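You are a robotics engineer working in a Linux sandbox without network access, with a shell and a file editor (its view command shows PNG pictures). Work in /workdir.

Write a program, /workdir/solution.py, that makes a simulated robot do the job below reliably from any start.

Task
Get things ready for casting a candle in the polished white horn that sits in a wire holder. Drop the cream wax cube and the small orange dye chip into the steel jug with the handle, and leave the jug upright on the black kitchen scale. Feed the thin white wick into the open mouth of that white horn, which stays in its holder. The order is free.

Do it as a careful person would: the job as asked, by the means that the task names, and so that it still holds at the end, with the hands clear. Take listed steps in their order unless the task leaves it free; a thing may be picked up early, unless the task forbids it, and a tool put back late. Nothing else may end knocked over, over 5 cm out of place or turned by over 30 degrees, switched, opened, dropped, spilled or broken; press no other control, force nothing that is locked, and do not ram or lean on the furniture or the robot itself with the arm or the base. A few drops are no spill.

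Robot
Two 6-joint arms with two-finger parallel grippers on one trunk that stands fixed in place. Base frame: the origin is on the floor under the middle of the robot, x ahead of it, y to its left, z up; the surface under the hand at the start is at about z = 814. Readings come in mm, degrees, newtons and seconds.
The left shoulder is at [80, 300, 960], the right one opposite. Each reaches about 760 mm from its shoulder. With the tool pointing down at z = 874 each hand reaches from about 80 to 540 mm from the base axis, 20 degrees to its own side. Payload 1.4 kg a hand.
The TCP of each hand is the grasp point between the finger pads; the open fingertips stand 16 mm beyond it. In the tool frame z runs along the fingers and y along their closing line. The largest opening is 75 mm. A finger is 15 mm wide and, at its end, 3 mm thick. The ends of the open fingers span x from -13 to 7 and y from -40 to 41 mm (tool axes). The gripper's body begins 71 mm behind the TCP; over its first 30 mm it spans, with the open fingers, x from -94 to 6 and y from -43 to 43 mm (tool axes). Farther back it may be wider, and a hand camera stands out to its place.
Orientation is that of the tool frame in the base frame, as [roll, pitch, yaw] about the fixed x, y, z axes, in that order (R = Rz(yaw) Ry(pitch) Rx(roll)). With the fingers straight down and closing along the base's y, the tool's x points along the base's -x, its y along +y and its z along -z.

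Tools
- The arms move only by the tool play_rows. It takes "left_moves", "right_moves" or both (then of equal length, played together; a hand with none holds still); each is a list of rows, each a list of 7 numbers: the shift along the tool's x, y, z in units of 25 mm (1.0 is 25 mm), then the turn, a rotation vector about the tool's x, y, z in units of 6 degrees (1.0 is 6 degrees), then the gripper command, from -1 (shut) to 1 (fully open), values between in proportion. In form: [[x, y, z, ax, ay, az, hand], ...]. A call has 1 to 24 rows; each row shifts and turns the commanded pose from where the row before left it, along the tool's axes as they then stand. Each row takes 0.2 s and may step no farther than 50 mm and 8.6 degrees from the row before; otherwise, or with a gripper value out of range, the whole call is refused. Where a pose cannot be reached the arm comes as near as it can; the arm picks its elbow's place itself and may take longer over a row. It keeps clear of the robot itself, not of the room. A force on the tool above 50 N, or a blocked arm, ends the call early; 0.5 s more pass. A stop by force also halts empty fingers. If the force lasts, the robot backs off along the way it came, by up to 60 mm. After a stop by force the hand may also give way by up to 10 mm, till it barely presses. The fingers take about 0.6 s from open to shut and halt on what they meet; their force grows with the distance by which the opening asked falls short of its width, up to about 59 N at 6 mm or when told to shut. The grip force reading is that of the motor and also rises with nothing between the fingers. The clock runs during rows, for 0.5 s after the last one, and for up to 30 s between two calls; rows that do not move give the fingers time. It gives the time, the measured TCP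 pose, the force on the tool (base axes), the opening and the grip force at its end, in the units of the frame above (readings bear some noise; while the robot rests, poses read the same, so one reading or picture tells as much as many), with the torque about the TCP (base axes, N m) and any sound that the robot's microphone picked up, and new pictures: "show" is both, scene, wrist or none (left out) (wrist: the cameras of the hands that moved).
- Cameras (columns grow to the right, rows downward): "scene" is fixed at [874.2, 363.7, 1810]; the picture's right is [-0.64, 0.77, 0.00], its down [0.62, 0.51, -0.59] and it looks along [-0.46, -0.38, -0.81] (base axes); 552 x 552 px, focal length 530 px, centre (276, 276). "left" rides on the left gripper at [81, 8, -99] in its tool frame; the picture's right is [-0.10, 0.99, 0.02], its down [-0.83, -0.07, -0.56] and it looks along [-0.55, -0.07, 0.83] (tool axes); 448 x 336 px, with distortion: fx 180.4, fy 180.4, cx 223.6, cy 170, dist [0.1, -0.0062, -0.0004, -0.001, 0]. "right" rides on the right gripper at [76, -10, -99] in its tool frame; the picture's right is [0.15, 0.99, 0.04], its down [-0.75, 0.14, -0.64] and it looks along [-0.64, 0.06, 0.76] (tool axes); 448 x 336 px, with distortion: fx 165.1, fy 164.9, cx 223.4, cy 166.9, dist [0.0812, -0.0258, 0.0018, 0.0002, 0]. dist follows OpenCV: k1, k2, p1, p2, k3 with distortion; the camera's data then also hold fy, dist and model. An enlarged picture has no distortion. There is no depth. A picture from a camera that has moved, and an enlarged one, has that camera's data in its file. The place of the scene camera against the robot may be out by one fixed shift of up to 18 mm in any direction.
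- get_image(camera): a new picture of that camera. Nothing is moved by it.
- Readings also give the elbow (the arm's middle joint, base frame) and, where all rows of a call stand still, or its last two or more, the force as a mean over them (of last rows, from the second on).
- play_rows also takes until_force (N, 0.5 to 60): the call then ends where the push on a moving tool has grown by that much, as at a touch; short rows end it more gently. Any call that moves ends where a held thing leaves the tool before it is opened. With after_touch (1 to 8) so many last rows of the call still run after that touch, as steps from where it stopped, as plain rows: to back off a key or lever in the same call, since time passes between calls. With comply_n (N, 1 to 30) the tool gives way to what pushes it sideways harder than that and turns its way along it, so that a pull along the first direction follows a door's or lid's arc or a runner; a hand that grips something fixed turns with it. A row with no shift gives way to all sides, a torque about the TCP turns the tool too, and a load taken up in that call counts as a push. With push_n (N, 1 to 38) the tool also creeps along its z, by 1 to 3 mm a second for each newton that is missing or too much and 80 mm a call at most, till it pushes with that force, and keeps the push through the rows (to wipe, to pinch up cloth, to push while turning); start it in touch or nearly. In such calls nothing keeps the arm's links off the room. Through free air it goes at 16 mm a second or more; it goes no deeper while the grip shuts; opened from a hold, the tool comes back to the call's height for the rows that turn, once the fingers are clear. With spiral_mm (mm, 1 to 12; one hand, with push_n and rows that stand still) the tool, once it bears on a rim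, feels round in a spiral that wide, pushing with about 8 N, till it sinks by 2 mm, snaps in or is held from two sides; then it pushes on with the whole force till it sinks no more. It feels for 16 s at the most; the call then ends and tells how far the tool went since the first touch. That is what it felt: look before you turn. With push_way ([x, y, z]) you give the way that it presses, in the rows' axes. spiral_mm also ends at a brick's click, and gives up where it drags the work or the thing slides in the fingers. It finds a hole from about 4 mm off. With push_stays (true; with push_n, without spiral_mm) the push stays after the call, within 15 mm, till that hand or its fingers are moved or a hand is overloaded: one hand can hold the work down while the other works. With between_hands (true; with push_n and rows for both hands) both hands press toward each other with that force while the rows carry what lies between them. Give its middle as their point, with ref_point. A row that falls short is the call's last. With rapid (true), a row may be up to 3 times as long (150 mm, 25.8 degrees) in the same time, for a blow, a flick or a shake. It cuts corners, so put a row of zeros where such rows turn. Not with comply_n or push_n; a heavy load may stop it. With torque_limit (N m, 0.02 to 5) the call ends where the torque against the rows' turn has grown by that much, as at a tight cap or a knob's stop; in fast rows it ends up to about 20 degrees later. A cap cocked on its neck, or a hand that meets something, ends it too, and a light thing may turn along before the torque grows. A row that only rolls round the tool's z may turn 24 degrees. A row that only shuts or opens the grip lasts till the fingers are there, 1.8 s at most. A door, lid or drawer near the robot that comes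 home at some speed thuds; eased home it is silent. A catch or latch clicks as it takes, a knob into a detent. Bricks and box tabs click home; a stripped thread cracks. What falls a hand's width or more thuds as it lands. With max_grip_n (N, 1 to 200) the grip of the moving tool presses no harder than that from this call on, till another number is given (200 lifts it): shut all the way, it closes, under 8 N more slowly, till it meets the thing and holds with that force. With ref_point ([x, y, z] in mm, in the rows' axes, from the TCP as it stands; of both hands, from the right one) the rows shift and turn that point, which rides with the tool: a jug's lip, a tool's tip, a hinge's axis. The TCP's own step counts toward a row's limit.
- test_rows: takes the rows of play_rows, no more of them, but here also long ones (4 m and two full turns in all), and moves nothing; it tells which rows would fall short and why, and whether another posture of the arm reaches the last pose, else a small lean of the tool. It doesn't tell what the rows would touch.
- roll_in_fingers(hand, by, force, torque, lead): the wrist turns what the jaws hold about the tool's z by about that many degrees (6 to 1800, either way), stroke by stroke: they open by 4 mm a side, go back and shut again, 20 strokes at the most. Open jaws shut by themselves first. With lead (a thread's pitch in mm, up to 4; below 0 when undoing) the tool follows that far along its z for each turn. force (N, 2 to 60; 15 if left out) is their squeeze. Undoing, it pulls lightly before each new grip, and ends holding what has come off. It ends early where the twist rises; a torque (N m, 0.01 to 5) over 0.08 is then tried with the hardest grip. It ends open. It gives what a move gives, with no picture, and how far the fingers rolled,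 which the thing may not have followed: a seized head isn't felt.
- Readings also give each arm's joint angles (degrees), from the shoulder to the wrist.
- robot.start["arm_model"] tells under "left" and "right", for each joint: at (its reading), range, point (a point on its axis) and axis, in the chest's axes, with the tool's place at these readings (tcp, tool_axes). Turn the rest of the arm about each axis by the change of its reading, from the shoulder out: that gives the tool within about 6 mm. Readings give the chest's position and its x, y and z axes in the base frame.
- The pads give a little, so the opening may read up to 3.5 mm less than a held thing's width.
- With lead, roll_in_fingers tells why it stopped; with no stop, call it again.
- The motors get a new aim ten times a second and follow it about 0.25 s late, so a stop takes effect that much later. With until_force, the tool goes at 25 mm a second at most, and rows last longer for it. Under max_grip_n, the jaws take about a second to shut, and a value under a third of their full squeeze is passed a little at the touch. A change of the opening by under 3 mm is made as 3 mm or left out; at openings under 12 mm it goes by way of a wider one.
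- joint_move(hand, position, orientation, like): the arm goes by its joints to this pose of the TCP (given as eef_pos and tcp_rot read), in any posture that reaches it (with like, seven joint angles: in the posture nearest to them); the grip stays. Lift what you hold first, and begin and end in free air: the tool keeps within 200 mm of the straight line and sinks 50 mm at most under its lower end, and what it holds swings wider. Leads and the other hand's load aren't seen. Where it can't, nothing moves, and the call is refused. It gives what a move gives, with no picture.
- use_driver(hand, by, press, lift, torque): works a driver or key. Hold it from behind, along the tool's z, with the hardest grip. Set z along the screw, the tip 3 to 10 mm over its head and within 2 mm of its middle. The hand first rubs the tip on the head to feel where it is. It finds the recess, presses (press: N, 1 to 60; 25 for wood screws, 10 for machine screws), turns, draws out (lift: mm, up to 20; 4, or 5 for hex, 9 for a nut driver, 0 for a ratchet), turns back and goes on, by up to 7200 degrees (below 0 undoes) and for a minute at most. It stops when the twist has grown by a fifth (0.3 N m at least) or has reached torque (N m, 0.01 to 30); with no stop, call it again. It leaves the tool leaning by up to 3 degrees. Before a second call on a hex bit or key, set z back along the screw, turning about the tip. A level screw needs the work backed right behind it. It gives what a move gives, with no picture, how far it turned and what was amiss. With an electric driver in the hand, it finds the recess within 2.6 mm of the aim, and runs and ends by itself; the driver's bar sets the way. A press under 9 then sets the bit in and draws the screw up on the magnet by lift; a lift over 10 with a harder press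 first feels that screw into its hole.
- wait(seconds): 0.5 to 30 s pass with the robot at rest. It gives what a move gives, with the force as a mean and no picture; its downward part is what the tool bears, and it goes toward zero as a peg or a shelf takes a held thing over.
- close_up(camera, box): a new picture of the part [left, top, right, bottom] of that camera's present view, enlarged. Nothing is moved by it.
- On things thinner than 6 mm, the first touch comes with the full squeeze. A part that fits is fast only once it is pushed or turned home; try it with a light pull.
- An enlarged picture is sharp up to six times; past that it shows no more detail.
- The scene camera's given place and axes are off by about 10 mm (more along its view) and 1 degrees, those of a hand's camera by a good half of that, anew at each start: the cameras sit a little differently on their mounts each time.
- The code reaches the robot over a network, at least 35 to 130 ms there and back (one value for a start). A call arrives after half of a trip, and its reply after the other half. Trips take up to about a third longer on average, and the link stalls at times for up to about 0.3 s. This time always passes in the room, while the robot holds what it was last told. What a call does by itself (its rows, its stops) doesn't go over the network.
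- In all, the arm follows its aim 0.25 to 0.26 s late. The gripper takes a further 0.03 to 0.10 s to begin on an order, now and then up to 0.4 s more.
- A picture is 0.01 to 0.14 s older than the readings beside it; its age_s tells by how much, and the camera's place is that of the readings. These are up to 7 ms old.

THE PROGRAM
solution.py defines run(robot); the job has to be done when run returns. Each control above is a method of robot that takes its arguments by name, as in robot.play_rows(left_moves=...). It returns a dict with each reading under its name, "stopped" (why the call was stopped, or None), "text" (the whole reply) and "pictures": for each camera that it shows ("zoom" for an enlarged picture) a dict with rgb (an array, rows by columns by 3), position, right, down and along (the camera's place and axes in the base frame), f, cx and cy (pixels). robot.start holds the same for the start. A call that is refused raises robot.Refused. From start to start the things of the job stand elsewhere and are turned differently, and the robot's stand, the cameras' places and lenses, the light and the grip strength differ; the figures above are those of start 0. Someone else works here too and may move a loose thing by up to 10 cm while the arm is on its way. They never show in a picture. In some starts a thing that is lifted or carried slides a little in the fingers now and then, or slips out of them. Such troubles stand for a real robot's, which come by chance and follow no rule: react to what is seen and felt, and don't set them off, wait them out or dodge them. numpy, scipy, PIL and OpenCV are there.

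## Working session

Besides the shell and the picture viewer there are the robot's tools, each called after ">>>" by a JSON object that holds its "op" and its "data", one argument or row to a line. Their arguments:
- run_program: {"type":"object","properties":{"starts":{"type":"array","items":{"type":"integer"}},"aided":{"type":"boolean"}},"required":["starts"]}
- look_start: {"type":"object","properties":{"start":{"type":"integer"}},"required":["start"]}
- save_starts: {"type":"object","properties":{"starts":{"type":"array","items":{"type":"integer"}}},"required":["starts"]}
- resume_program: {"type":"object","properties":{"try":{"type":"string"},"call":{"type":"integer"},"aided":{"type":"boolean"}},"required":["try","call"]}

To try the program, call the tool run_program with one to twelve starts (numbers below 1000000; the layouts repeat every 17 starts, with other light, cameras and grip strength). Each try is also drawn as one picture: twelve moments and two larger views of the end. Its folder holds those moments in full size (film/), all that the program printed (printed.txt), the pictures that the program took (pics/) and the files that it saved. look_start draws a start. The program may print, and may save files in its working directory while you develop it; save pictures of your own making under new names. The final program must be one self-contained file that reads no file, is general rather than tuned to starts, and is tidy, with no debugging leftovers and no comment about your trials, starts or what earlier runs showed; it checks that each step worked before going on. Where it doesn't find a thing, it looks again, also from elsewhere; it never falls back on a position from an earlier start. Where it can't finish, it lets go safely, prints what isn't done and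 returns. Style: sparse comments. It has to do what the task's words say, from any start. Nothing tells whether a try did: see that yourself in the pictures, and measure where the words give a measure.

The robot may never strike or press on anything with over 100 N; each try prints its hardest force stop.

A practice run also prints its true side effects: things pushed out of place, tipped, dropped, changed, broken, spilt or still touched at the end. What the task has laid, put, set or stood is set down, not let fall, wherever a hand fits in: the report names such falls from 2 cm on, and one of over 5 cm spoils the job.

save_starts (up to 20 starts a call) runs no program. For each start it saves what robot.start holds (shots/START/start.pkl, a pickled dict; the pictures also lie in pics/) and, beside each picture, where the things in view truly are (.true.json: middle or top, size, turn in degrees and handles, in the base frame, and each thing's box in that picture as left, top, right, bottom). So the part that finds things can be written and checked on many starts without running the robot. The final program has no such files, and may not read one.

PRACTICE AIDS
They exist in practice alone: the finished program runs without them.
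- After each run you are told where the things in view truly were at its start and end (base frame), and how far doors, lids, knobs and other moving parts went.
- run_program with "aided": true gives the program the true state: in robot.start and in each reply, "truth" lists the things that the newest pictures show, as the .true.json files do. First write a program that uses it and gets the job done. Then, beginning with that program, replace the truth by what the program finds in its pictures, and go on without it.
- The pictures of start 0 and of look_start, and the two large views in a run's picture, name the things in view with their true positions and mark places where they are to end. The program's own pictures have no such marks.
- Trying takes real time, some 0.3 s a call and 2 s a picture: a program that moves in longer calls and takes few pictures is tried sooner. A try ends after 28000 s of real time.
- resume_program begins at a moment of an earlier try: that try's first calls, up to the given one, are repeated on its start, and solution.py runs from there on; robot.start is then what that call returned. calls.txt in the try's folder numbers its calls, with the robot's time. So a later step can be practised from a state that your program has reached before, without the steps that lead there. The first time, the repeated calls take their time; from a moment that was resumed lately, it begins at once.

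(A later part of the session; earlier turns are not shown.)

```bash
cd /workdir && cat src/c_calib.py
```

```text
# ---------------------------------------------------------------- where the cameras and fingers really are

def joint_axes(hand, q):
    points, T = arm_chain(hand, q)
    R = turn(2, q[0])
    axes = np.array([UP, R[:, 1], R[:, 1], R[:, 1], (R @ turn(1, q[1:4].sum()))[:, 0], T[:3, 2]])
    return axes, np.vstack([arm_root(hand), points, points[3]]), T


def droop(hand, q):
    """Degrees by which the wrist bends under the gripper's weight."""
    axes, pivots, T = joint_axes(hand, q)
    lever = np.cross(pivots[4] + 70 * T[:3, 2] - pivots, -UP)
    return (axes * lever).sum(1) * np.array([0, 0.0002, 0.0001, 0.0014, 0.0010, 0])


def finger_outline(opening):
    """Points on the fingers' outline, each with a neighbour that has the finger on its left."""
    z = np.r_[np.arange(10.5, -12, -2.0), np.arange(-12, -55, -3.0)]
    points, nexts = [], []
    for s in (1, -1):
        def outer(z):
            return np.c_[z * 0 + FINGER_FACE, s * (opening / 2 + np.interp(-z, -FINGER[:, 0], FINGER[:, 1])), z]

        def inner(z):
            return np.c_[np.interp(-z, -FINGER[:, 0], FINGER[:, 2]), z * 0 + s * opening / 2, z]

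        tip = np.tile([FINGER_FACE, s * (opening / 2 + 0.7), FINGER[0, 0]], (8, 1))
        points += [outer(z), inner(z[2:-4]), tip]
        nexts += [outer(z + 0.5 * s), inner(z[2:-4] - 0.5 * s), tip - [0, 1, 0]]
    return np.vstack(points), np.vstack(nexts)


def mount_shift(views, mount):
    """How far a hand's camera sits from its given place, by the outline of the open fingers."""
    points, nexts = finger_outline(views[0].opening[views[0].camera])
    edges = np.mean([slopes(v.tone, 0.9, 0.02) for v in views], 0)

    def project(p):
        return views[0].lens(apply(inverse(mount), p))

    normal, shift = across(project(nexts) - project(points)), np.zeros(3)
    for half, step, image in ((18, 2, blur(edges, 1.5)), (2.4, 0.6, edges), (0.6, 0.15, edges)):
        tries = shift + lattice(*[span(half, step)] * 3)
        fit = (sample(image, project(points - tries[:, None]), cv2.INTER_CUBIC) * normal).sum((1, 2))
        shift = tries[fit.argmax()]
    return shift


class Stance:
    """One place of a camera, with its pictures for as long as they are in use."""

    def __init__(self, view, slot):
        self.camera, self.slot, self.views = view.camera, slot, WeakKeyDictionary()
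        self.q = view.joints.get(view.camera)
        self.T = self.given = view.given
        self.sheet = None


class Sheet:
    """The pattern of the table top from one stance, as seen from above."""

    def __init__(self, stance, grid, z, half):
        self.grid, self.z, self.half, self.T = grid, z, half, stance.T
        self.image = np.zeros(grid.shape, np.float32)
        self.blur = np.full(grid.shape, np.inf, np.float32)
        wood = np.zeros(grid.shape, np.float32)
        for view in sorted(stance.views, key=lambda v: v.f):
            tone, seen = grid.lay(view, np.dstack([view.tone, view.wood.astype(np.float32)]), z, 0.38)
            self.image[seen] = np.clip(blur(tone[..., 0], 1.0) - blur(tone[..., 0], 4.0), -0.2, 0.2)[seen]
            self.blur[seen] = max(170.0 / view.f, 0.4)
            wood[seen] = tone[..., 1][seen]
        box = (2 * half + 1,) * 2
        self.usable = cv2.erode(np.isfinite(self.blur).astype(np.uint8), np.ones(box), borderValue=0) > 0
        self.usable &= cv2.blur(wood, box) > 0.55
        corner = cv2.cornerMinEigenVal(self.image, half + 1) * self.usable
        peaks = (corner == cv2.dilate(corner, disc(0.6 * half))) & (corner > 6e-6)
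        self.corners = np.argwhere(peaks)[np.argsort(-corner[peaks])][:350]

    def rays(self, cells):
        return unit(apply(inverse(self.T), self.grid.place(cells, self.z)))

    def match(self, other, reach):
        h, found = self.half, []
        for r, c in self.corners[other.usable[tuple(self.corners.T)]][:130]:
            r0, c0 = max(r - reach, h), max(c - reach, h)
            fit = cv2.matchTemplate(other.image[r0 - h:r + h + reach + 1, c0 - h:c + h + reach + 1],
                                    self.image[r - h:r + h + 1, c - h:c + h + 1], cv2.TM_CCOEFF_NORMED)
            _, best, _, (j, i) = cv2.minMaxLoc(fit)
            s = fit[i - 1:i + 2, j - 1:j + 2]
            if best < 0.68 or s.shape != (3, 3) or not other.usable[r0 + i, c0 + j]:
                continue
            mixed = (s[0, 2] + s[2, 0] - s[0, 0] - s[2, 2]) / 4
            curve = np.array([[2 * best - s[1, 0] - s[1, 2], mixed], [mixed, 2 * best - s[0, 1] - s[2, 1]]])
            if np.linalg.eigvalsh(curve)[0] < 0.015:
                continue
            d = np.linalg.solve(curve, [s[1, 2] - s[1, 0], s[2, 1] - s[0, 1]]) / 2
            if abs(d).max() < 1.2:
                found.append([c, r, c0 + j + d[0], r0 + i + d[1], self.blur[r, c], other.blur[r, c]])
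        return np.array(found).reshape(-1, 6)


def plane_terms(eye, points):
    """How points on the table move with the camera and the table's height, and their spread."""
    d = points - eye
    P = np.zeros((len(d), 2, 3))
    P[:, 0, 0] = P[:, 1, 1] = 1
    P[:, :, 2] = -d[:, :2] / d[:, 2:]
    slope = np.concatenate([P, np.radians(np.cross(d[:, None], P)), -P[:, :, 2:]], 2)
    return slope, P @ P.transpose(0, 2, 1) * (d * d).sum(1)[:, None, None]


class Calibration:
    """Joint offsets, camera mounts and the table's height, from the table's pattern in all pictures."""

    BLOCK = {"scene": 1, "left": 7, "right": 22}

    def __init__(self, start):
        arm = [1.2] * 3 + [0.45] * 3 + [0.7, 0.7, 0.8, 3.5, 2.5, 3] + [20.0] * 3
        self.spread = np.r_[40.0, [10.0] * 3, [0.9] * 3, arm, arm]
        self.first = {h: joints_of(start, h) for h in HANDS}
        self.x = np.zeros(len(self.spread))
        self.guess = min(start[h + "_eef_pos"][2] for h in HANDS) - 75.0
        self.stances, self.ties, self.wood = [], [], {}
        self.given_mount = {h: inverse(pose_of(start, h)) @ View(start["pictures"][h], h, start).given for h in HANDS}
        self.mount = dict(self.given_mount)
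        self.grid = Grid(WORK_LOW, WORK_HIGH, 1.5)

    @property
    def table(self):
        return self.guess + self.x[0]

    def offsets(self, hand, q):
        b = self.BLOCK[hand]
        return self.x[b + 6:b + 12] + droop(hand, q)

    def root_shift(self, hand):
        b = self.BLOCK[hand]
        return self.x[b + 12:b + 15]

    def tool(self, hand, q):
        """The tool's true frame at the joint readings q."""
        return shifted(forward(hand, q + self.offsets(hand, q)), self.root_shift(hand))

    def joints(self, hand, T, margin=0.0):
        """The joint readings at which the tool truly is at T, or None."""
        q = solve_arm(hand, shifted(T, -self.root_shift(hand)), -20.0)
        if q is None:
            return None
        q = q - self.offsets(hand, q)
        return q if np.all(q >= JOINT_LOW + margin) and np.all(q <= JOINT_HIGH - margin) else None

    def camera_on_tool(self, hand):
        b = self.BLOCK[hand]
        return from_twist(self.x[b:b + 6]) @ self.mount[hand]

    def add(self, view):
        if view.camera in HANDS:
            q = solve_arm(view.camera, view.given @ inverse(self.given_mount[view.camera]), -20.0)
            view.joints[view.camera] = view.joints[view.camera] if q is None else q
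        last = next((s for s in self.stances[::-1] if s.camera == view.camera), None)
        if last is None or (last.q is not None and abs(last.q - view.joints[view.camera]).max() > 0.5):
            last = Stance(view, len(self.x))
            self.stances.append(last)
            self.x, self.spread = np.r_[self.x, np.zeros(6)], np.r_[self.spread, 0.14, 0.07, 0.08, 0.1, 0.2, 0.15]
        last.views[view] = inverse(last.given) @ view.given
        view.stance = last
        self.place(last)
        self.mask(view)

    def hide_robot(self, view):
        view.free = view.inside.copy()
        for hand in HANDS:
            if hand == view.camera:
                for hull in gripper_hulls(view.opening[hand]):
                    view.hide(apply(inverse(self.camera_on_tool(hand)), hull), 0.012)
                continue
            chain, tool = arm_chain(hand, view.joints[hand] + self.offsets(hand, view.joints[hand]))
            ball = 42 * unit(lattice(*[(-1.0, 0.0, 1.0)] * 3))
            hulls = [np.vstack([a + ball, b + ball]) for a, b in zip(chain, [*chain[1:], apply(tool, [-44, 0, -110])])]
            hulls += [apply(tool, h) for h in gripper_hulls(view.opening[hand]) + [ball / 2 + [88, 0, -110]]]
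            for hull in hulls:
                view.hide(apply(inverse(view.T), hull + self.root_shift(hand)), 0.004)

    def mask(self, view):
        self.hide_robot(view)
        spots = Grid((430, -600), (850, 600), 12).points(self.table)
        colours = sample(view.rgb, view.project(spots[view.sees(spots)]), cv2.INTER_NEAREST).astype(float)
        kind = (view.camera, view.enlarged)
        if len(colours) > 400 or (kind not in self.wood and len(colours)):
            red = (colours[:, 0] - colours[:, 1:].mean(1)) / (colours[:, 0] + 20.0)
            least = np.percentile(red, 85)
            if least > 0.12 or kind not in self.wood:
                self.wood[kind] = np.median(colours[red >= min(0.65 * least, least)], 0)
        view.wood_colour = self.wood.get(kind, next(iter(self.wood.values()), np.array([120.0, 85.0, 70.0])))
        view.wood = like_wood(view.rgb, view.wood_colour)

    def place(self, stance):
        """Sets a stance's frame and notes how that follows the unknowns."""
        b = self.BLOCK[stance.camera]
        if stance.q is None:
            pivot = stance.T = stance.given @ from_twist(self.x[b:b + 6])
        else:
            q = stance.q + self.offsets(stance.camera, stance.q) + self.x[stance.slot:stance.slot + 6]
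            axes, pivots, pivot = joint_axes(stance.camera, q)
            stance.T = pivot @ self.camera_on_tool(stance.camera)
        R, eye = pivot[:3, :3], stance.T[:3, 3]
        stance.columns = np.r_[0, b:b + 6]
        slope = np.block([[R, np.radians(np.cross(R.T, eye - pivot[:3, 3])).T], [0 * R, R]])
        if stance.q is not None:
            by_joint = np.vstack([np.radians(np.cross(axes, eye - pivots)).T, axes.T])
            slope = np.hstack([slope, by_joint, np.eye(6, 3), by_joint])
            stance.columns = np.r_[0, b:b + 15, stance.slot:stance.slot + 6]
            stance.T = shifted(stance.T, self.root_shift(stance.camera))
        stance.slope = np.zeros((7, len(stance.columns)))
        stance.slope[:6, 1:], stance.slope[6, 0] = slope, 1
        for view, aside in stance.views.items():
            view.T = stance.T @ aside

    def tie(self, a, b, reach):
        m = a.sheet.match(b.sheet, reach)
        if len(m) >= 5 and reach > 8:
            _, kept = cv2.estimateAffine2D(m[:, :2].copy(), m[:, 2:4].copy(), ransacReprojThreshold=2.5)
            m = m[:0] if kept is None else m[kept.ravel() > 0]
        if len(m) >= 5:
            self.ties.append((a, b, a.sheet.rays(m[:, :2]), b.sheet.rays(m[:, 2:4]), m[:, 4:, None, None] ** 2))

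    def adjust(self, noises):
        support = 0.0
        for noise in noises:
            H = np.diag(self.spread ** -2.0)
            for hand in HANDS:
                axes, pivots, T = joint_axes(hand, self.first[hand])
                J = np.vstack([np.radians(np.cross(axes, T[:3, 3] - pivots)), np.eye(3)]) / 3.5
                b = self.BLOCK[hand] + 6
                H[b:b + 9, b:b + 9] += J @ J.T
            g, support = H @ self.x, 0.0
            for a, b, rays_a, rays_b, blurs in self.ties:
                hits = []
                for s, rays in ((a, rays_a), (b, rays_b)):
                    d = rays @ s.T[:3, :3].T
                    hits.append(s.T[:3, 3] + d * (self.table - s.T[2, 3]) / np.minimum(d[:, 2:], -0.05))
                (Ja, Ca), (Jb, Cb) = (plane_terms(s.T[:3, 3], np.mean(hits, 0)) for s in (a, b))
                W = np.linalg.inv((Ca * blurs[:, 0] + Cb * blurs[:, 1]) * (noise / 1000) ** 2)
                r = (hits[0] - hits[1])[:, :2]
                trust = (1 + np.einsum("ni,nij,nj->n", r, W, r) / 3) ** -2
                support += trust.sum()
                J = np.concatenate([Ja @ a.slope, -Jb @ b.slope], 2)
                JW = J.transpose(0, 2, 1) @ (W * 0.3 * trust[:, None, None])
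                columns = np.r_[a.columns, b.columns]
                np.add.at(H, np.ix_(columns, columns), np.tensordot(JW, J, ((0, 2), (0, 1))))
                np.add.at(g, columns, np.einsum("nij,nj->i", JW, r))
            self.x = self.x - np.linalg.solve(H, g)
            for stance in self.stances:
                self.place(stance)
        return support

    def tie_all(self, grid, half, reach):
        self.ties = []
        for k, stance in enumerate(self.stances):
            stance.sheet = Sheet(stance, grid, self.table, half)
            for earlier in self.stances[:k]:
                self.tie(stance, earlier, reach)

    def restart(self, x):
        self.x = x
        for stance in self.stances:
            self.place(stance)

    def solve(self):
        views = [v for s in self.stances for v in s.views]
        for hand in HANDS:
            whole = [v for v in views if v.camera == hand and not v.enlarged]
            self.mount[hand] = shifted(self.mount[hand], mount_shift(whole, self.mount[hand]))
        self.restart(self.x)
        for view in views:
            self.mask(view)
        self.tie_all(Grid(WORK_LOW, WORK_HIGH, 3.5), 10, 30)
        tries = []
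        for height in (-50, -25, 0, 25, 50):
            self.restart(np.r_[height, np.zeros(len(self.x) - 1)])
            tries.append((self.adjust((60, 40, 25, 15, 10, 7, 5, 4, 4)), self.x))
        self.restart(max(tries, key=lambda t: t[0])[1])
        self.tie_all(Grid(WORK_LOW, WORK_HIGH, 2.5), 10, 8)
        self.adjust((12, 8, 6, 4, 3, 3))
        for view in views:
            self.mask(view)
        self.tie_all(self.grid, 11, 4)
        return self.adjust((3, 2, 1.5, 1.5, 1.2, 1.2, 1.2, 1.2))

    def register(self, view):
        """Ties a later picture to the earlier ones."""
        stance = view.stance
        stance.sheet = Sheet(stance, self.grid, self.table, 11)
        self.ties = [t for t in self.ties if t[0] is not stance]
        others = [s for s in self.stances if s.sheet and s is not stance]
        for other in others[:11] + others[11:][-3:]:
            self.tie(stance, other, 7)
        for other in others[11:-3]:
            other.sheet = None
        self.adjust((10, 5, 2.5, 1.5, 1.2, 1.2))
```

```bash
cd /workdir && cat src/d_find.py
```

```text
# ---------------------------------------------------------------- finding things

PALE, ORANGE, WARM, CREAM = (0.1, 0.5, 0.4), (1.0, -0.7, -0.3), (1.3, 0.2, -0.5), (-1.0, 2.0, 0.0)
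BITS = {"wax cube": Thing(size=np.array([28.3, 28.3, 24.5]), mix=PALE, outline=CREAM, low=0.15, high=0.75),
        "dye chip": Thing(size=np.array([14.0, 14.0, 9.6]), mix=ORANGE, outline=ORANGE, low=0.08, high=0.45)}
WICK_LENGTH, JUG_HEIGHT, JUG_RIM, HORN_HEIGHT, HORN_LIP = 102.0, 125.0, 39.0, 228.0, 25.0
SCALE_SIZE = np.array([208.0, 160.0, 17.0])
JUG_HANDLE = np.array([[42, 0, -24], [60, 0, -20], [80, 0, -28], [87, 0, -47], [78, 0, -72], [50, 0, -88]], float)


def sharpest(views, point):
    """The sharpest picture of a point from each stance."""
    return list({v.stance: v for v in sorted(views, key=lambda v: v.f) if v.sees(point).mean() > 0.5}.values())


def plane_layers(views, image_of, grid, z, slope=0.2):
    """For each stance, its images as they would lie on the plane at z, and where that is seen."""
    layers = {}
    for view in sorted(views, key=lambda v: v.f):
        layer, seen = grid.lay(view, image_of(view), z, slope)
        under, before = layers.get(view.stance, (0, False))
        layers[view.stance] = np.where(seen if layer.ndim == 2 else seen[..., None], layer, under), seen | before
    return layers


def overlay(images, grid, z, slope=0.2):
    total, count = np.zeros((2,) + grid.shape, np.float32)
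    for layer, seen in plane_layers(images, images.get, grid, z, slope).values():
        total += layer
        count += seen
    return total / np.maximum(count, 1), count


def peaks(score, apart, most):
    top = (score == cv2.dilate(score, np.ones((2 * int(apart) + 1,) * 2))) & (score > max(0.35 * score.max(), 1e-4))
    return np.argwhere(top)[np.argsort(-score[top])][:most]


def climb(score, x, steps, rounds=9, tries=120):
    """Local search for the best x; score takes a batch."""
    dice = np.random.default_rng(0)
    x, steps = np.array(x, float), np.array(steps, float)
    mean = x
    for _ in range(rounds):
        batch = np.vstack([x, mean, mean + dice.normal(size=(tries, len(x))) * steps])
        values = score(batch)
        elite = batch[np.argsort(-values)[:tries // 10]]
        x, mean, steps = elite[0], elite[:tries // 20].mean(0), 0.3 * steps + 0.65 * elite.std(0)
    return x, float(values.max())


def cross_section(view, image, points, along, width):
    """The image left of, on and right of curves through points, and where that is in sight."""
    uv = view.project(points)
    side = across(view.project(points + along) - uv) * width
    return (*sample(image, np.stack([uv + side, uv, uv - side])), sample(view.free, uv, cv2.INTER_NEAREST) > 0)


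def thin_bright(view, mix, mm):
    size = view.pixel_mm(view.on_plane(view.c, 900.0)) if view.camera == "scene" else 400.0 / view.f
    image = blur(view.against_wood(mix), 0.6)
    return np.tanh(cv2.morphologyEx(image, cv2.MORPH_TOPHAT, disc(max(mm / size, 2))) ** 2 / 0.04)


class Ridges:
    """Scores curves in space by how well they lie on thin bright lines in the pictures."""

    def __init__(self, views, near, mix, mm, faint=0.15, darkest=-9.0):
        self.views, self.layers, self.faint = sharpest(views, near), [], faint
        self.slack = np.zeros((len(self.views), 3))
        for view in self.views:
            width = max(mm / float(view.pixel_mm(near).mean()), 1.8)
            self.layers.append((blur(np.maximum(view.against_wood(mix), darkest), width / 3.5), width))

    def each(self, points, along):
        out = []
        for view, (image, width), slack in zip(self.views, self.layers, self.slack):
            left, on, right, seen = cross_section(view, image, points + slack, along, width)
            ridge = on - (left + right) / 2 - 0.35 * abs(left - right)
            out.append((np.tanh(np.maximum(ridge, -0.02) / self.faint) * seen, seen))
        return np.array(out).reshape((-1, 2) + points.shape[:-1]).swapaxes(0, 1)

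    def __call__(self, points, along):
        ridge, seen = self.each(points, along)
        return ridge.sum((0, -1)) / (seen.sum((0, -1)) + 0.3 * points.shape[-2])

    def align(self, points, along, reach):
        """Lets each camera be out by a few millimetres; returns the shift that they have in common."""
        moves = lattice(span(reach, 1), span(reach, 1))
        axes = np.reshape([view.T[:3, :2].T for view in self.views], (-1, 2, 3))
        self.slack = (moves @ axes)[:, :, None]
        ridge, _ = self.each(np.repeat(points, len(moves), 0), along)
        best = (ridge.mean(-1) - 0.003 * norm(moves) ** 2).argmax(1)
        shifts = self.slack[np.arange(len(best)), best, 0]
        common = np.linalg.solve(np.einsum("nki,nkj->ij", axes, axes) + np.diag([0.2, 0.2, 2]), shifts.sum(0))
        self.slack = shifts - common
        return common


class TableTop:
    def __init__(self, views, z):
        self.z, self.grid = z, Grid((160, -1100), (1300, 1100), 4.0)
        share, count = overlay({v: v.wood.astype(np.float32) for v in views}, self.grid, z)
        wood = cv2.morphologyEx(((share > 0.7) & (count > 1)).astype(np.uint8), cv2.MORPH_OPEN, disc(4))
        if not wood.any():
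            raise Trouble("the table is not in sight")
        labels, _ = ndimage.label(cv2.dilate(wood, disc(8)))
        areas = np.bincount(labels[wood > 0])
        main = wood * (areas[labels] > 0.15 * areas.max())
        self.corners = self.grid.place(cv2.convexHull(cv2.findNonZero(main))[:, 0], z)[:, :2]

    def depth(self, points):
        """How far inside the table's edge the points are."""
        inward = across(self.corners - np.roll(self.corners, -1, 0))
        xy = np.asarray(points)[..., :2]
        return reduce(np.minimum, (xy @ way - corner @ way for corner, way in zip(self.corners, inward)))


def bit_likeness(view, kind):
    return np.clip((view.against_wood(kind.mix) - kind.low) / (kind.high - kind.low), 0, 1)


def stands_out(view, kind, bit):
    """Whether a block's top has the right colour, and what lies round it has not."""
    face = bit.at + lattice(span(0.3, 0.3), span(0.3, 0.3), [0.5]) * bit.size @ turn(2, bit.yaw).T
    ring = bit.at + (norm(bit.size) / 2 + 5) * level(np.arange(0.0, 360, 10)) @ view.T[:3, :3].T
    on, around = (sample(bit_likeness(view, kind), view.project(points)) for points in (face, ring))
    alike = ((around > 0.55 * on.mean()) & view.sees(ring)).mean()
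    return min(on.mean() / 0.6, 1.0) * np.clip(1.2 - 2.5 * alike, 0.4, 1)


def fit_bit(views, kind, at, table):
    """Fits a block that stands on the table to its outline in the pictures."""
    layers = []
    for view in sharpest(views, at):
        width = max(2.2 / view.pixel_mm(at), 1.4)
        layers.append((view, blur(view.against_wood(kind.outline), width / 2), width))

    def score(batch):
        axes = np.stack([level(batch[:, 2]), level(batch[:, 2] + 90), np.tile(UP, (len(batch), 1))], 1)
        half, along = axes * batch[:, 3:, None] / 2, np.hstack([axes, -axes])[:, :, None]
        centre = np.c_[batch[:, :2], table + batch[:, 5] / 2]
        total, weight = 0.0, 1e-6
        for view, image, width in layers:
            outward = np.cross(unit(centre - view.eye)[:, None], axes)
            middles = np.sign(outward @ axes.swapaxes(1, 2)) @ half
            edges = middles[:, :, None] + half[:, :, None] * span(0.7, 0.35)[:, None]
            points = centre[:, None, None] + np.hstack([edges, -edges])
            out, _, within, seen = cross_section(view, image, points, along, width)
            length = np.tile(norm(outward), 2)[..., None] / max(view.pixel_mm(at), 0.5)
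            total += (np.tanh((within - out) / kind.high) * seen * length).sum((1, 2))
            weight += ((0.75 * seen + 0.25) * length).sum((1, 2))
        sizes = np.sort(batch[:, 3:]) / np.sort(kind.size)
        return total / weight - 0.5 * (sizes.mean(1) - 1) ** 2 - 2 * sizes.var(1)

    starts = np.array([np.r_[at[:2], yaw, kind.size] for yaw in range(0, 90, 10)])
    x, fit = climb(score, starts[score(starts).argmax()], [3, 3, 20, 1.0, 1.0, 1.2], 11)
    bit = Thing(at=np.r_[x[:2], table + x[5] / 2], yaw=x[2], size=x[3:])
    bit.fit = fit * np.median([stands_out(view, kind, bit) for view, _, _ in layers] or [0])
    return bit


def best_of(things, least):
    return max((t for t in things if t and t.fit > least), key=lambda t: t.fit, default=None)


def find_bit(views, kind, grid, allowed, table, on_wood=True):
    z = table + 0.75 * kind.size[2]
    like, count = overlay({v: bit_likeness(v, kind) for v in views}, grid, z)
    wood, _ = overlay({v: v.wood.astype(np.float32) for v in views}, grid, table)
    r = kind.size[0] / 2 / grid.step
    around = cv2.blur(wood if on_wood else 1 - like, (int(2 * r + 24 / grid.step),) * 2)
    score = (blur(like ** 2, 0.45 * r) - blur(like ** 2, 1.6 * r)) * count / (count + 1) * allowed
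    fits = []
    for i, j in peaks(score * np.minimum(around, 0.4), 2 * r, 7):
        fits.append(fit_bit(views, kind, grid.place((j, i), z), table))
        fits[-1].fit *= min(around[i, j] / (0.55 - 0.008 * kind.size[0]), 1.0)
    return fits


def fit_standing_wick(views, foot, enough=2.4):
    """Each camera may be out by a few millimetres, and one alone does not count for much."""
    ridges = Ridges(views, foot + np.outer([30, 65, 90], UP), CREAM, 3.3, darkest=-0.1)
    moves = lattice(span(9, 0.75), span(9, 0.75), [0]).reshape(25, 25, 3)
    heights = WICK_LENGTH * np.r_[np.linspace(0.12, 0.95, 22), np.linspace(1.15, 1.35, 6), np.linspace(-0.35, -0.15, 6)]
    ridge, seen = ridges.each(foot + moves[:, :, None] + np.outer(heights, UP), UP)
    lines = ridge[..., :22].mean(-1) - np.maximum(ridge[..., 22:].mean(-1) - 0.1, 0)
    slack = -0.015 * norm(moves[None, 7:-7, 7:-7]) ** 2
    score = ndimage.grey_dilation(lines, structure=slack).sum(0) / max(seen[:, 12, 12, :22].mean(-1).sum(), enough)
    i, j = np.unravel_index((score - 0.001 * norm(moves) ** 2).argmax(), score.shape)
    return Thing(at=foot + moves[i, j], tip=foot + moves[i, j] + WICK_LENGTH * UP, fit=score[i, j])


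def find_standing_wick(views, grid, allowed, table):
    images = {v: cv2.dilate(thin_bright(v, PALE, 4.0), disc(1)) for v in views}
    layers = [overlay(images, grid, table + h) for h in range(12, 95, 13)]
    score = np.mean([np.sqrt(share * count / (count + 1)) for share, count in layers], 0) ** 2 * allowed
    return [fit_standing_wick(views, grid.place((j, i), table)) for i, j in peaks(score, 10 / grid.step, 5)]


def fit_held_wick(views, tool, grip, end):
    """Where a wick has slid to in the fingers: its gripped point and its lower end, in the tool's axes."""
    turns, slides, length = span(50, 1.0), span(12, 0.75), norm(end - grip)
    way, aside = (level(heading((end - grip)[::-2]) + turns + a)[:, None, None, [1, 2, 0]] for a in (0, 90))
    starts = grip + aside * slides[:, None, None]
    cord, tab = (apply(tool, starts + way * at[:, None]) for at in (np.linspace(16, length - 6, 24), length + span(5, 1)))
    score = -0.03 * abs(turns)[:, None] ** 0.5 - 0.002 * slides ** 2
    for view in views:
        bright = Ridges([view], cord[50, 16], CREAM, 3.5, 0.08, -0.1).each(cord, way @ tool[:3, :3].T)[0]
        dark = Ridges([view], cord[50, 16], np.negative(PALE), 3.5).each(tab, aside @ tool[:3, :3].T)[0]
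        side_on = abs(unit(view.eye - tool[:3, 3]) @ tool[:3, 1])
        match = bright.sum(0).mean(-1) ** 2 + 0.6 * (side_on > 0.75) * blur(dark.sum(0).max(-1), 1.5)
        slack = -0.015 * side_on ** 2 * (span(7, 1.0)[:, None] ** 2 + 0.5 * span(9, 0.75) ** 2)
        score = score + ndimage.grey_dilation(match, structure=slack) * np.clip(4 * side_on - 0.6, 0, 1)
    i, j = np.unravel_index(score.argmax(), score.shape)
    return Thing(grip=starts[i, j, 0], end=starts[i, j, 0] + way[i, 0, 0] * length, fit=score[i, j])


def ring_spots(views, mix, grid, allowed, heights, radius, most):
    """Places where a thin bright level ring may lie."""
    images = {v: thin_bright(v, mix, 4.5) for v in views}
    r = norm(lattice(*[span(radius + 14, grid.step)] * 2))
    ring, halo = np.exp(-((r - radius) / 3.0) ** 2), np.exp(-((r - radius) / 9.0) ** 2)
    kernel = (ring / ring.sum() - 0.8 * halo / halo.sum()).reshape(int(len(r) ** 0.5), -1).astype(np.float32)
    scores = []
    for z in heights:
        share, count = overlay(images, grid, z, 0.1)
        scores.append(cv2.filter2D(np.minimum(share * count / (count + 1), 0.6) ** 2, -1, kernel) * allowed)
    scores = np.array(scores)
    return [grid.place((j, i), heights[scores[:, i, j].argmax()])
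            for i, j in peaks(scores.max(0), 15 / grid.step, most)]


def jug_rim(batch):
    """Rims for rows of x, y, z, the handle's heading, radius and the slopes along x and y."""
    around = np.arange(-177.0, 180, 6)
    spout = np.minimum(1 / np.cos(np.radians(np.maximum(38 - abs(around), 0))), 1.22)
    rim = level(batch[:, 3:4] + 180 + around)
    rim[..., 2] = (rim[..., :2] * batch[:, None, 5:]).sum(2)
    rim = unit(rim) * (batch[:, 4:5] * spout)[..., None]
    return batch[:, None, :3] + rim, unit(np.roll(rim, -1, 1) - np.roll(rim, 1, 1))


def jug_frame(jug):
    side = unit(np.cross(jug.axis, level(jug.yaw)))
    return frame(np.c_[np.cross(side, jug.axis), side, jug.axis], jug.at)


def fit_jug(views, at, known=None, leaning=False):
    """Fits the rim with its spout; it may lean where the jug stands on an edge."""
    yaw, radius = (known.yaw, known.radius) if known else (0.0, JUG_RIM)
    height, slack = (1.5 * (len(views) > 2), 6 * (len(views) < 4)) if known else (3.0, 0)
    near = at + radius * level(np.arange(0.0, 360, 60))
    rough, fine = Ridges(views, near, PALE, 6.0), Ridges(views, near, PALE, 3.5)
    steps, yawing = np.array([3, 3, height, 0, height / 3, 0.16 * leaning, 0.16 * leaning]), np.eye(7)[3]
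    x = np.r_[at, yaw, radius, 0, 0]
    x[:3] += rough.align(*jug_rim(x[None]), 1.6 * slack)
    x, _ = climb(lambda b: rough(*jug_rim(b)), x, steps, 8)
    turned = x + np.outer(np.arange(0, 360, 6), yawing)
    handles = x[:3] + level(turned[:, 3:4]) * JUG_HANDLE[1:5, :1] + JUG_HANDLE[1:5, 2:] * UP
    wood = [sample(np.float32(v.wood) * v.free, v.project(handles)).mean(1) for v in rough.views]
    score = rough(*jug_rim(turned)) - 0.15 * np.mean(wood or [0], 0)
    if known and norm(x[:3] - at) < 9:
        score -= 0.12 * np.minimum(abs(wrap(turned[:, 3] - yaw)) / 45, 1)
    x = turned[score.argmax()]
    x[:3] += fine.align(*jug_rim(x[None]), slack)
    x, fit = climb(lambda b: fine(*jug_rim(b)), x, steps / 2 + 6 * yawing, 8)
    return Thing(at=x[:3], yaw=wrap(x[3]), radius=x[4], axis=unit(np.r_[-x[5:], 1]), fit=fit - 0.11 * leaning)


def find_jug(views, grid, allowed, table):
    heights = table + JUG_HEIGHT + np.arange(-12, 32, 4.0)
    return [fit_jug(views, at) for at in ring_spots(views, PALE, grid, allowed, heights, JUG_RIM, 3)]


def fit_mouth(views, at, reach=5.0):
    """Fits the lip of the horn and the outline of its upper end."""
    around, down = level(np.arange(0.0, 360, 12)), -np.arange(4.0, 40, 5)[:, None] * UP
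    views, x = sharpest(views, at - [[0, 0, 0], [0, 0, 20]]), np.r_[at, HORN_LIP]
    for mm, steps in ((6.0, [reach, reach, reach, 0.3]), (1.6, [2, 2, 2, 0.6])):
        widths = [max(mm / v.pixel_mm(at), 1.0) for v in views]
        images = [blur(v.against_wood(WARM), w / 2) for v, w in zip(views, widths)]

        def score(batch):
            centre, lip, total, weight = batch[:, None, :3], batch[:, 3:, None], np.zeros(len(batch)), 60.0
            for view, image, width in zip(views, images, widths):
                away = level(heading(at - view.eye))
                far, side = around[around @ away > 0], np.cross(away, UP)
                points = np.hstack([(lip - 2.2) * around, (lip + 2.2) * far, (lip + 2) * side + down,
                                    down - (lip + 2) * side])
                along = np.vstack([np.cross(around, UP), np.cross(UP, far), 0 * down + UP, 0 * down - UP])
                out, _, within, seen = cross_section(view, image, centre + points, along, width)
                trust = seen * np.clip(1.2 / view.pixel_mm(at), 0.3, 1.5)
                total += (np.tanh(np.maximum(within - out, -0.03) / 0.2) * trust).sum(1)
                weight += trust.sum(1)
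            stray = norm(batch[:, :3] - at) / reach
            return total / weight - 0.003 * (batch[:, 3] - HORN_LIP) ** 2 - 0.005 * stray ** 2

        x, fit = climb(score, x, steps, 8)
    return Thing(at=x[:3], radius=x[3], fit=fit)


def find_mouth(views, grid, allowed, table):
    pale = {v: np.clip(v.against_wood(PALE) / 0.25, 0, 1) for v in views}
    layers = [overlay(pale, grid, table + HORN_HEIGHT - d, 0.1) for d in (15, 25, 35, 70, 85)]
    body = np.mean([share * count / (count + 1) * (count > 2) for share, count in layers], 0) ** 3
    score = (blur(body, 8 / grid.step) - blur(body, 40 / grid.step)) * allowed
    fits = [fit_mouth(views, grid.place((j, i), table + HORN_HEIGHT), 8.0) for i, j in peaks(score, 30 / grid.step, 4)]
    for mouth in fits:
        below = mouth.at + lattice([-10, 0, 10], [-10, 0, 10], [-15, -30, -45, -70])
        mouth.fit *= np.median([np.median(sample(pale[v], v.project(below))) for v in sharpest(views, below)] or [0.0])
    return fits


def scale_outline(inset=0.0):
    long, wide = SCALE_SIZE[:2] / 2 - inset
    points = [(long * s, y, 0) for s in (1, -1) for y in span(56, 8)]
    points += [(x, wide * s, 0) for s in (1, -1) for x in span(80, 8)]
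    along = [(0, s, 0) for s in (1, -1) for _ in span(56, 8)] + [(-s, 0, 0) for s in (1, -1) for _ in span(80, 8)]
    return np.array(points), np.array(along, float)


def fit_scale(views, at, yaw, lit=1.0):
    outline, along = scale_outline()
    x = np.r_[at[:2], yaw, 1.0]
    for mm, steps in ((9.0, [5, 5, 3, 0.02]), (4.0, [2, 2, 1, 0.01])):
        layers = []
        for view in sharpest(views, at + outline @ turn(2, yaw).T):
            width = max(mm / view.pixel_mm(at), 1.5)
            layers.append((view, blur(view.wood.astype(np.float32), width / 2), width))

        def score(batch):
            axes = np.stack([level(batch[:, 2]), level(batch[:, 2] + 90)], 1)
            points = np.c_[batch[:, :2], np.full(len(batch), at[2])][:, None] + outline[:, :2] @ axes * batch[:, 3:, None]
            ways = along[:, :2] @ axes
            total, weight = np.zeros(len(batch)), 0.3 * len(outline)
            for view, image, width in layers:
                facing = (np.cross(ways, UP) * (view.eye - points)).sum(2) > 0
                out, _, within, seen = cross_section(view, image, points - 10 * facing[..., None] * UP, ways, width)
                total += ((out - within) * seen).sum(1)
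                weight += seen.sum(1)
            return total / weight

        x, fit = climb(score, x, steps, 7, 80)
    return scale_at(np.r_[x[:2], at[2]], x[2], fit, lit)


def scale_at(centre, yaw, fit, lit):
    return Thing(at=centre, yaw=wrap(yaw), pan=centre + 17 * level(yaw), lit=lit, fit=fit * lit)


def by_display(views, scale):
    """Tells the scale's ends apart by its lit display."""
    lit = []
    for yaw in (scale.yaw, scale.yaw + 180):
        display = scale.at + lattice([-86, -80, -74], span(24, 6), [0]) @ turn(2, yaw).T
        lit.append(np.median([np.percentile(sample(v.tone, v.project(display)), 70)
                              - np.median(sample(v.tone, v.project(display + 32 * level(yaw))))
                              for v in sharpest(views, display)] or [0.0]))
    return scale_at(scale.at, scale.yaw + 180 * np.argmax(lit), scale.fit, np.clip(max(lit) / 0.4, 0.3, 1))


def find_scale(views, grid, allowed, table):
    z = table + SCALE_SIZE[2]
    black = {v: (~v.wood * np.where(v.against_wood((1, 0, 0)) < -0.1, 1.0, 0.4)).astype(np.float32) for v in views}
    share, _ = overlay(black, grid, z)
    offsets = span(150, grid.step)
    xy = lattice(offsets, offsets).reshape(len(offsets), -1, 2)
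    yaws, scores = np.arange(-90, 90, 7.5), []
    for yaw in yaws:
        beyond = (abs(xy @ turn(2, yaw)[:2, :2]) - SCALE_SIZE[:2] / 2).max(2)
        within, border = beyond < -4, (beyond > 8) & (beyond < 28)
        scores.append(cv2.filter2D(share, -1, np.float32(within / within.sum() - border / border.sum())) * allowed)
    scores = np.array(scores)
    return [by_display(views, fit_scale(views, grid.place((j, i), z), yaws[scores[:, i, j].argmax()]))
            for i, j in peaks(scores.max(0), 60 / grid.step, 2)]


LEAST_FIT = {"wax cube": 0.33, "dye chip": 0.33, "wick": 0.56, "jug": 0.32, "horn": 0.24, "scale": 0.28}


def candidates(name, views, top, scale=None, near=None, reach=130):
    """Fits of a thing anywhere on the table, or within reach of a place."""
    step = 4.0 if name == "scale" else 2.0
    if near is None:
        grid = Grid(WORK_LOW, WORK_HIGH, step)
        allowed = top.depth(grid.xy) > 0
    else:
        grid = Grid(near - reach - 38 * step, near + reach + 38 * step, step)
        allowed = (top.depth(grid.xy) > 0) & (norm(grid.xy - near[:2]) < reach)
    if name in BITS:
        found = find_bit(views, BITS[name], grid, allowed, top.z)
        if scale:
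            allowed &= box_distance(grid.points(scale.at[2]), scale.at, scale.yaw, SCALE_SIZE) < 0
            found += find_bit(views, BITS[name], grid, allowed, scale.at[2], on_wood=False)
        return found
    finder = {"wick": find_standing_wick, "jug": find_jug, "horn": find_mouth, "scale": find_scale}[name]
    found = finder(views, grid, allowed, top.z)
    if name == "jug" and scale:
        found += [fit_jug(views, jug.at, leaning=True) for jug in found if 40 < norm((jug.at - scale.at)[:2]) < 190]
    return found


def refit(name, views, thing):
    """Fits a thing anew where it was last seen."""
    if name in BITS:
        return fit_bit(views, BITS[name], thing.at, thing.at[2] - thing.size[2] / 2)
    if name == "wick":
        return fit_standing_wick(views, thing.at, 1.7)
    if name == "jug":
        return fit_jug(views, thing.at, thing, thing.axis[2] < 1)
    return fit_mouth(views, thing.at, 3.0) if name == "horn" else fit_scale(views, thing.at, thing.yaw, thing.lit)
```

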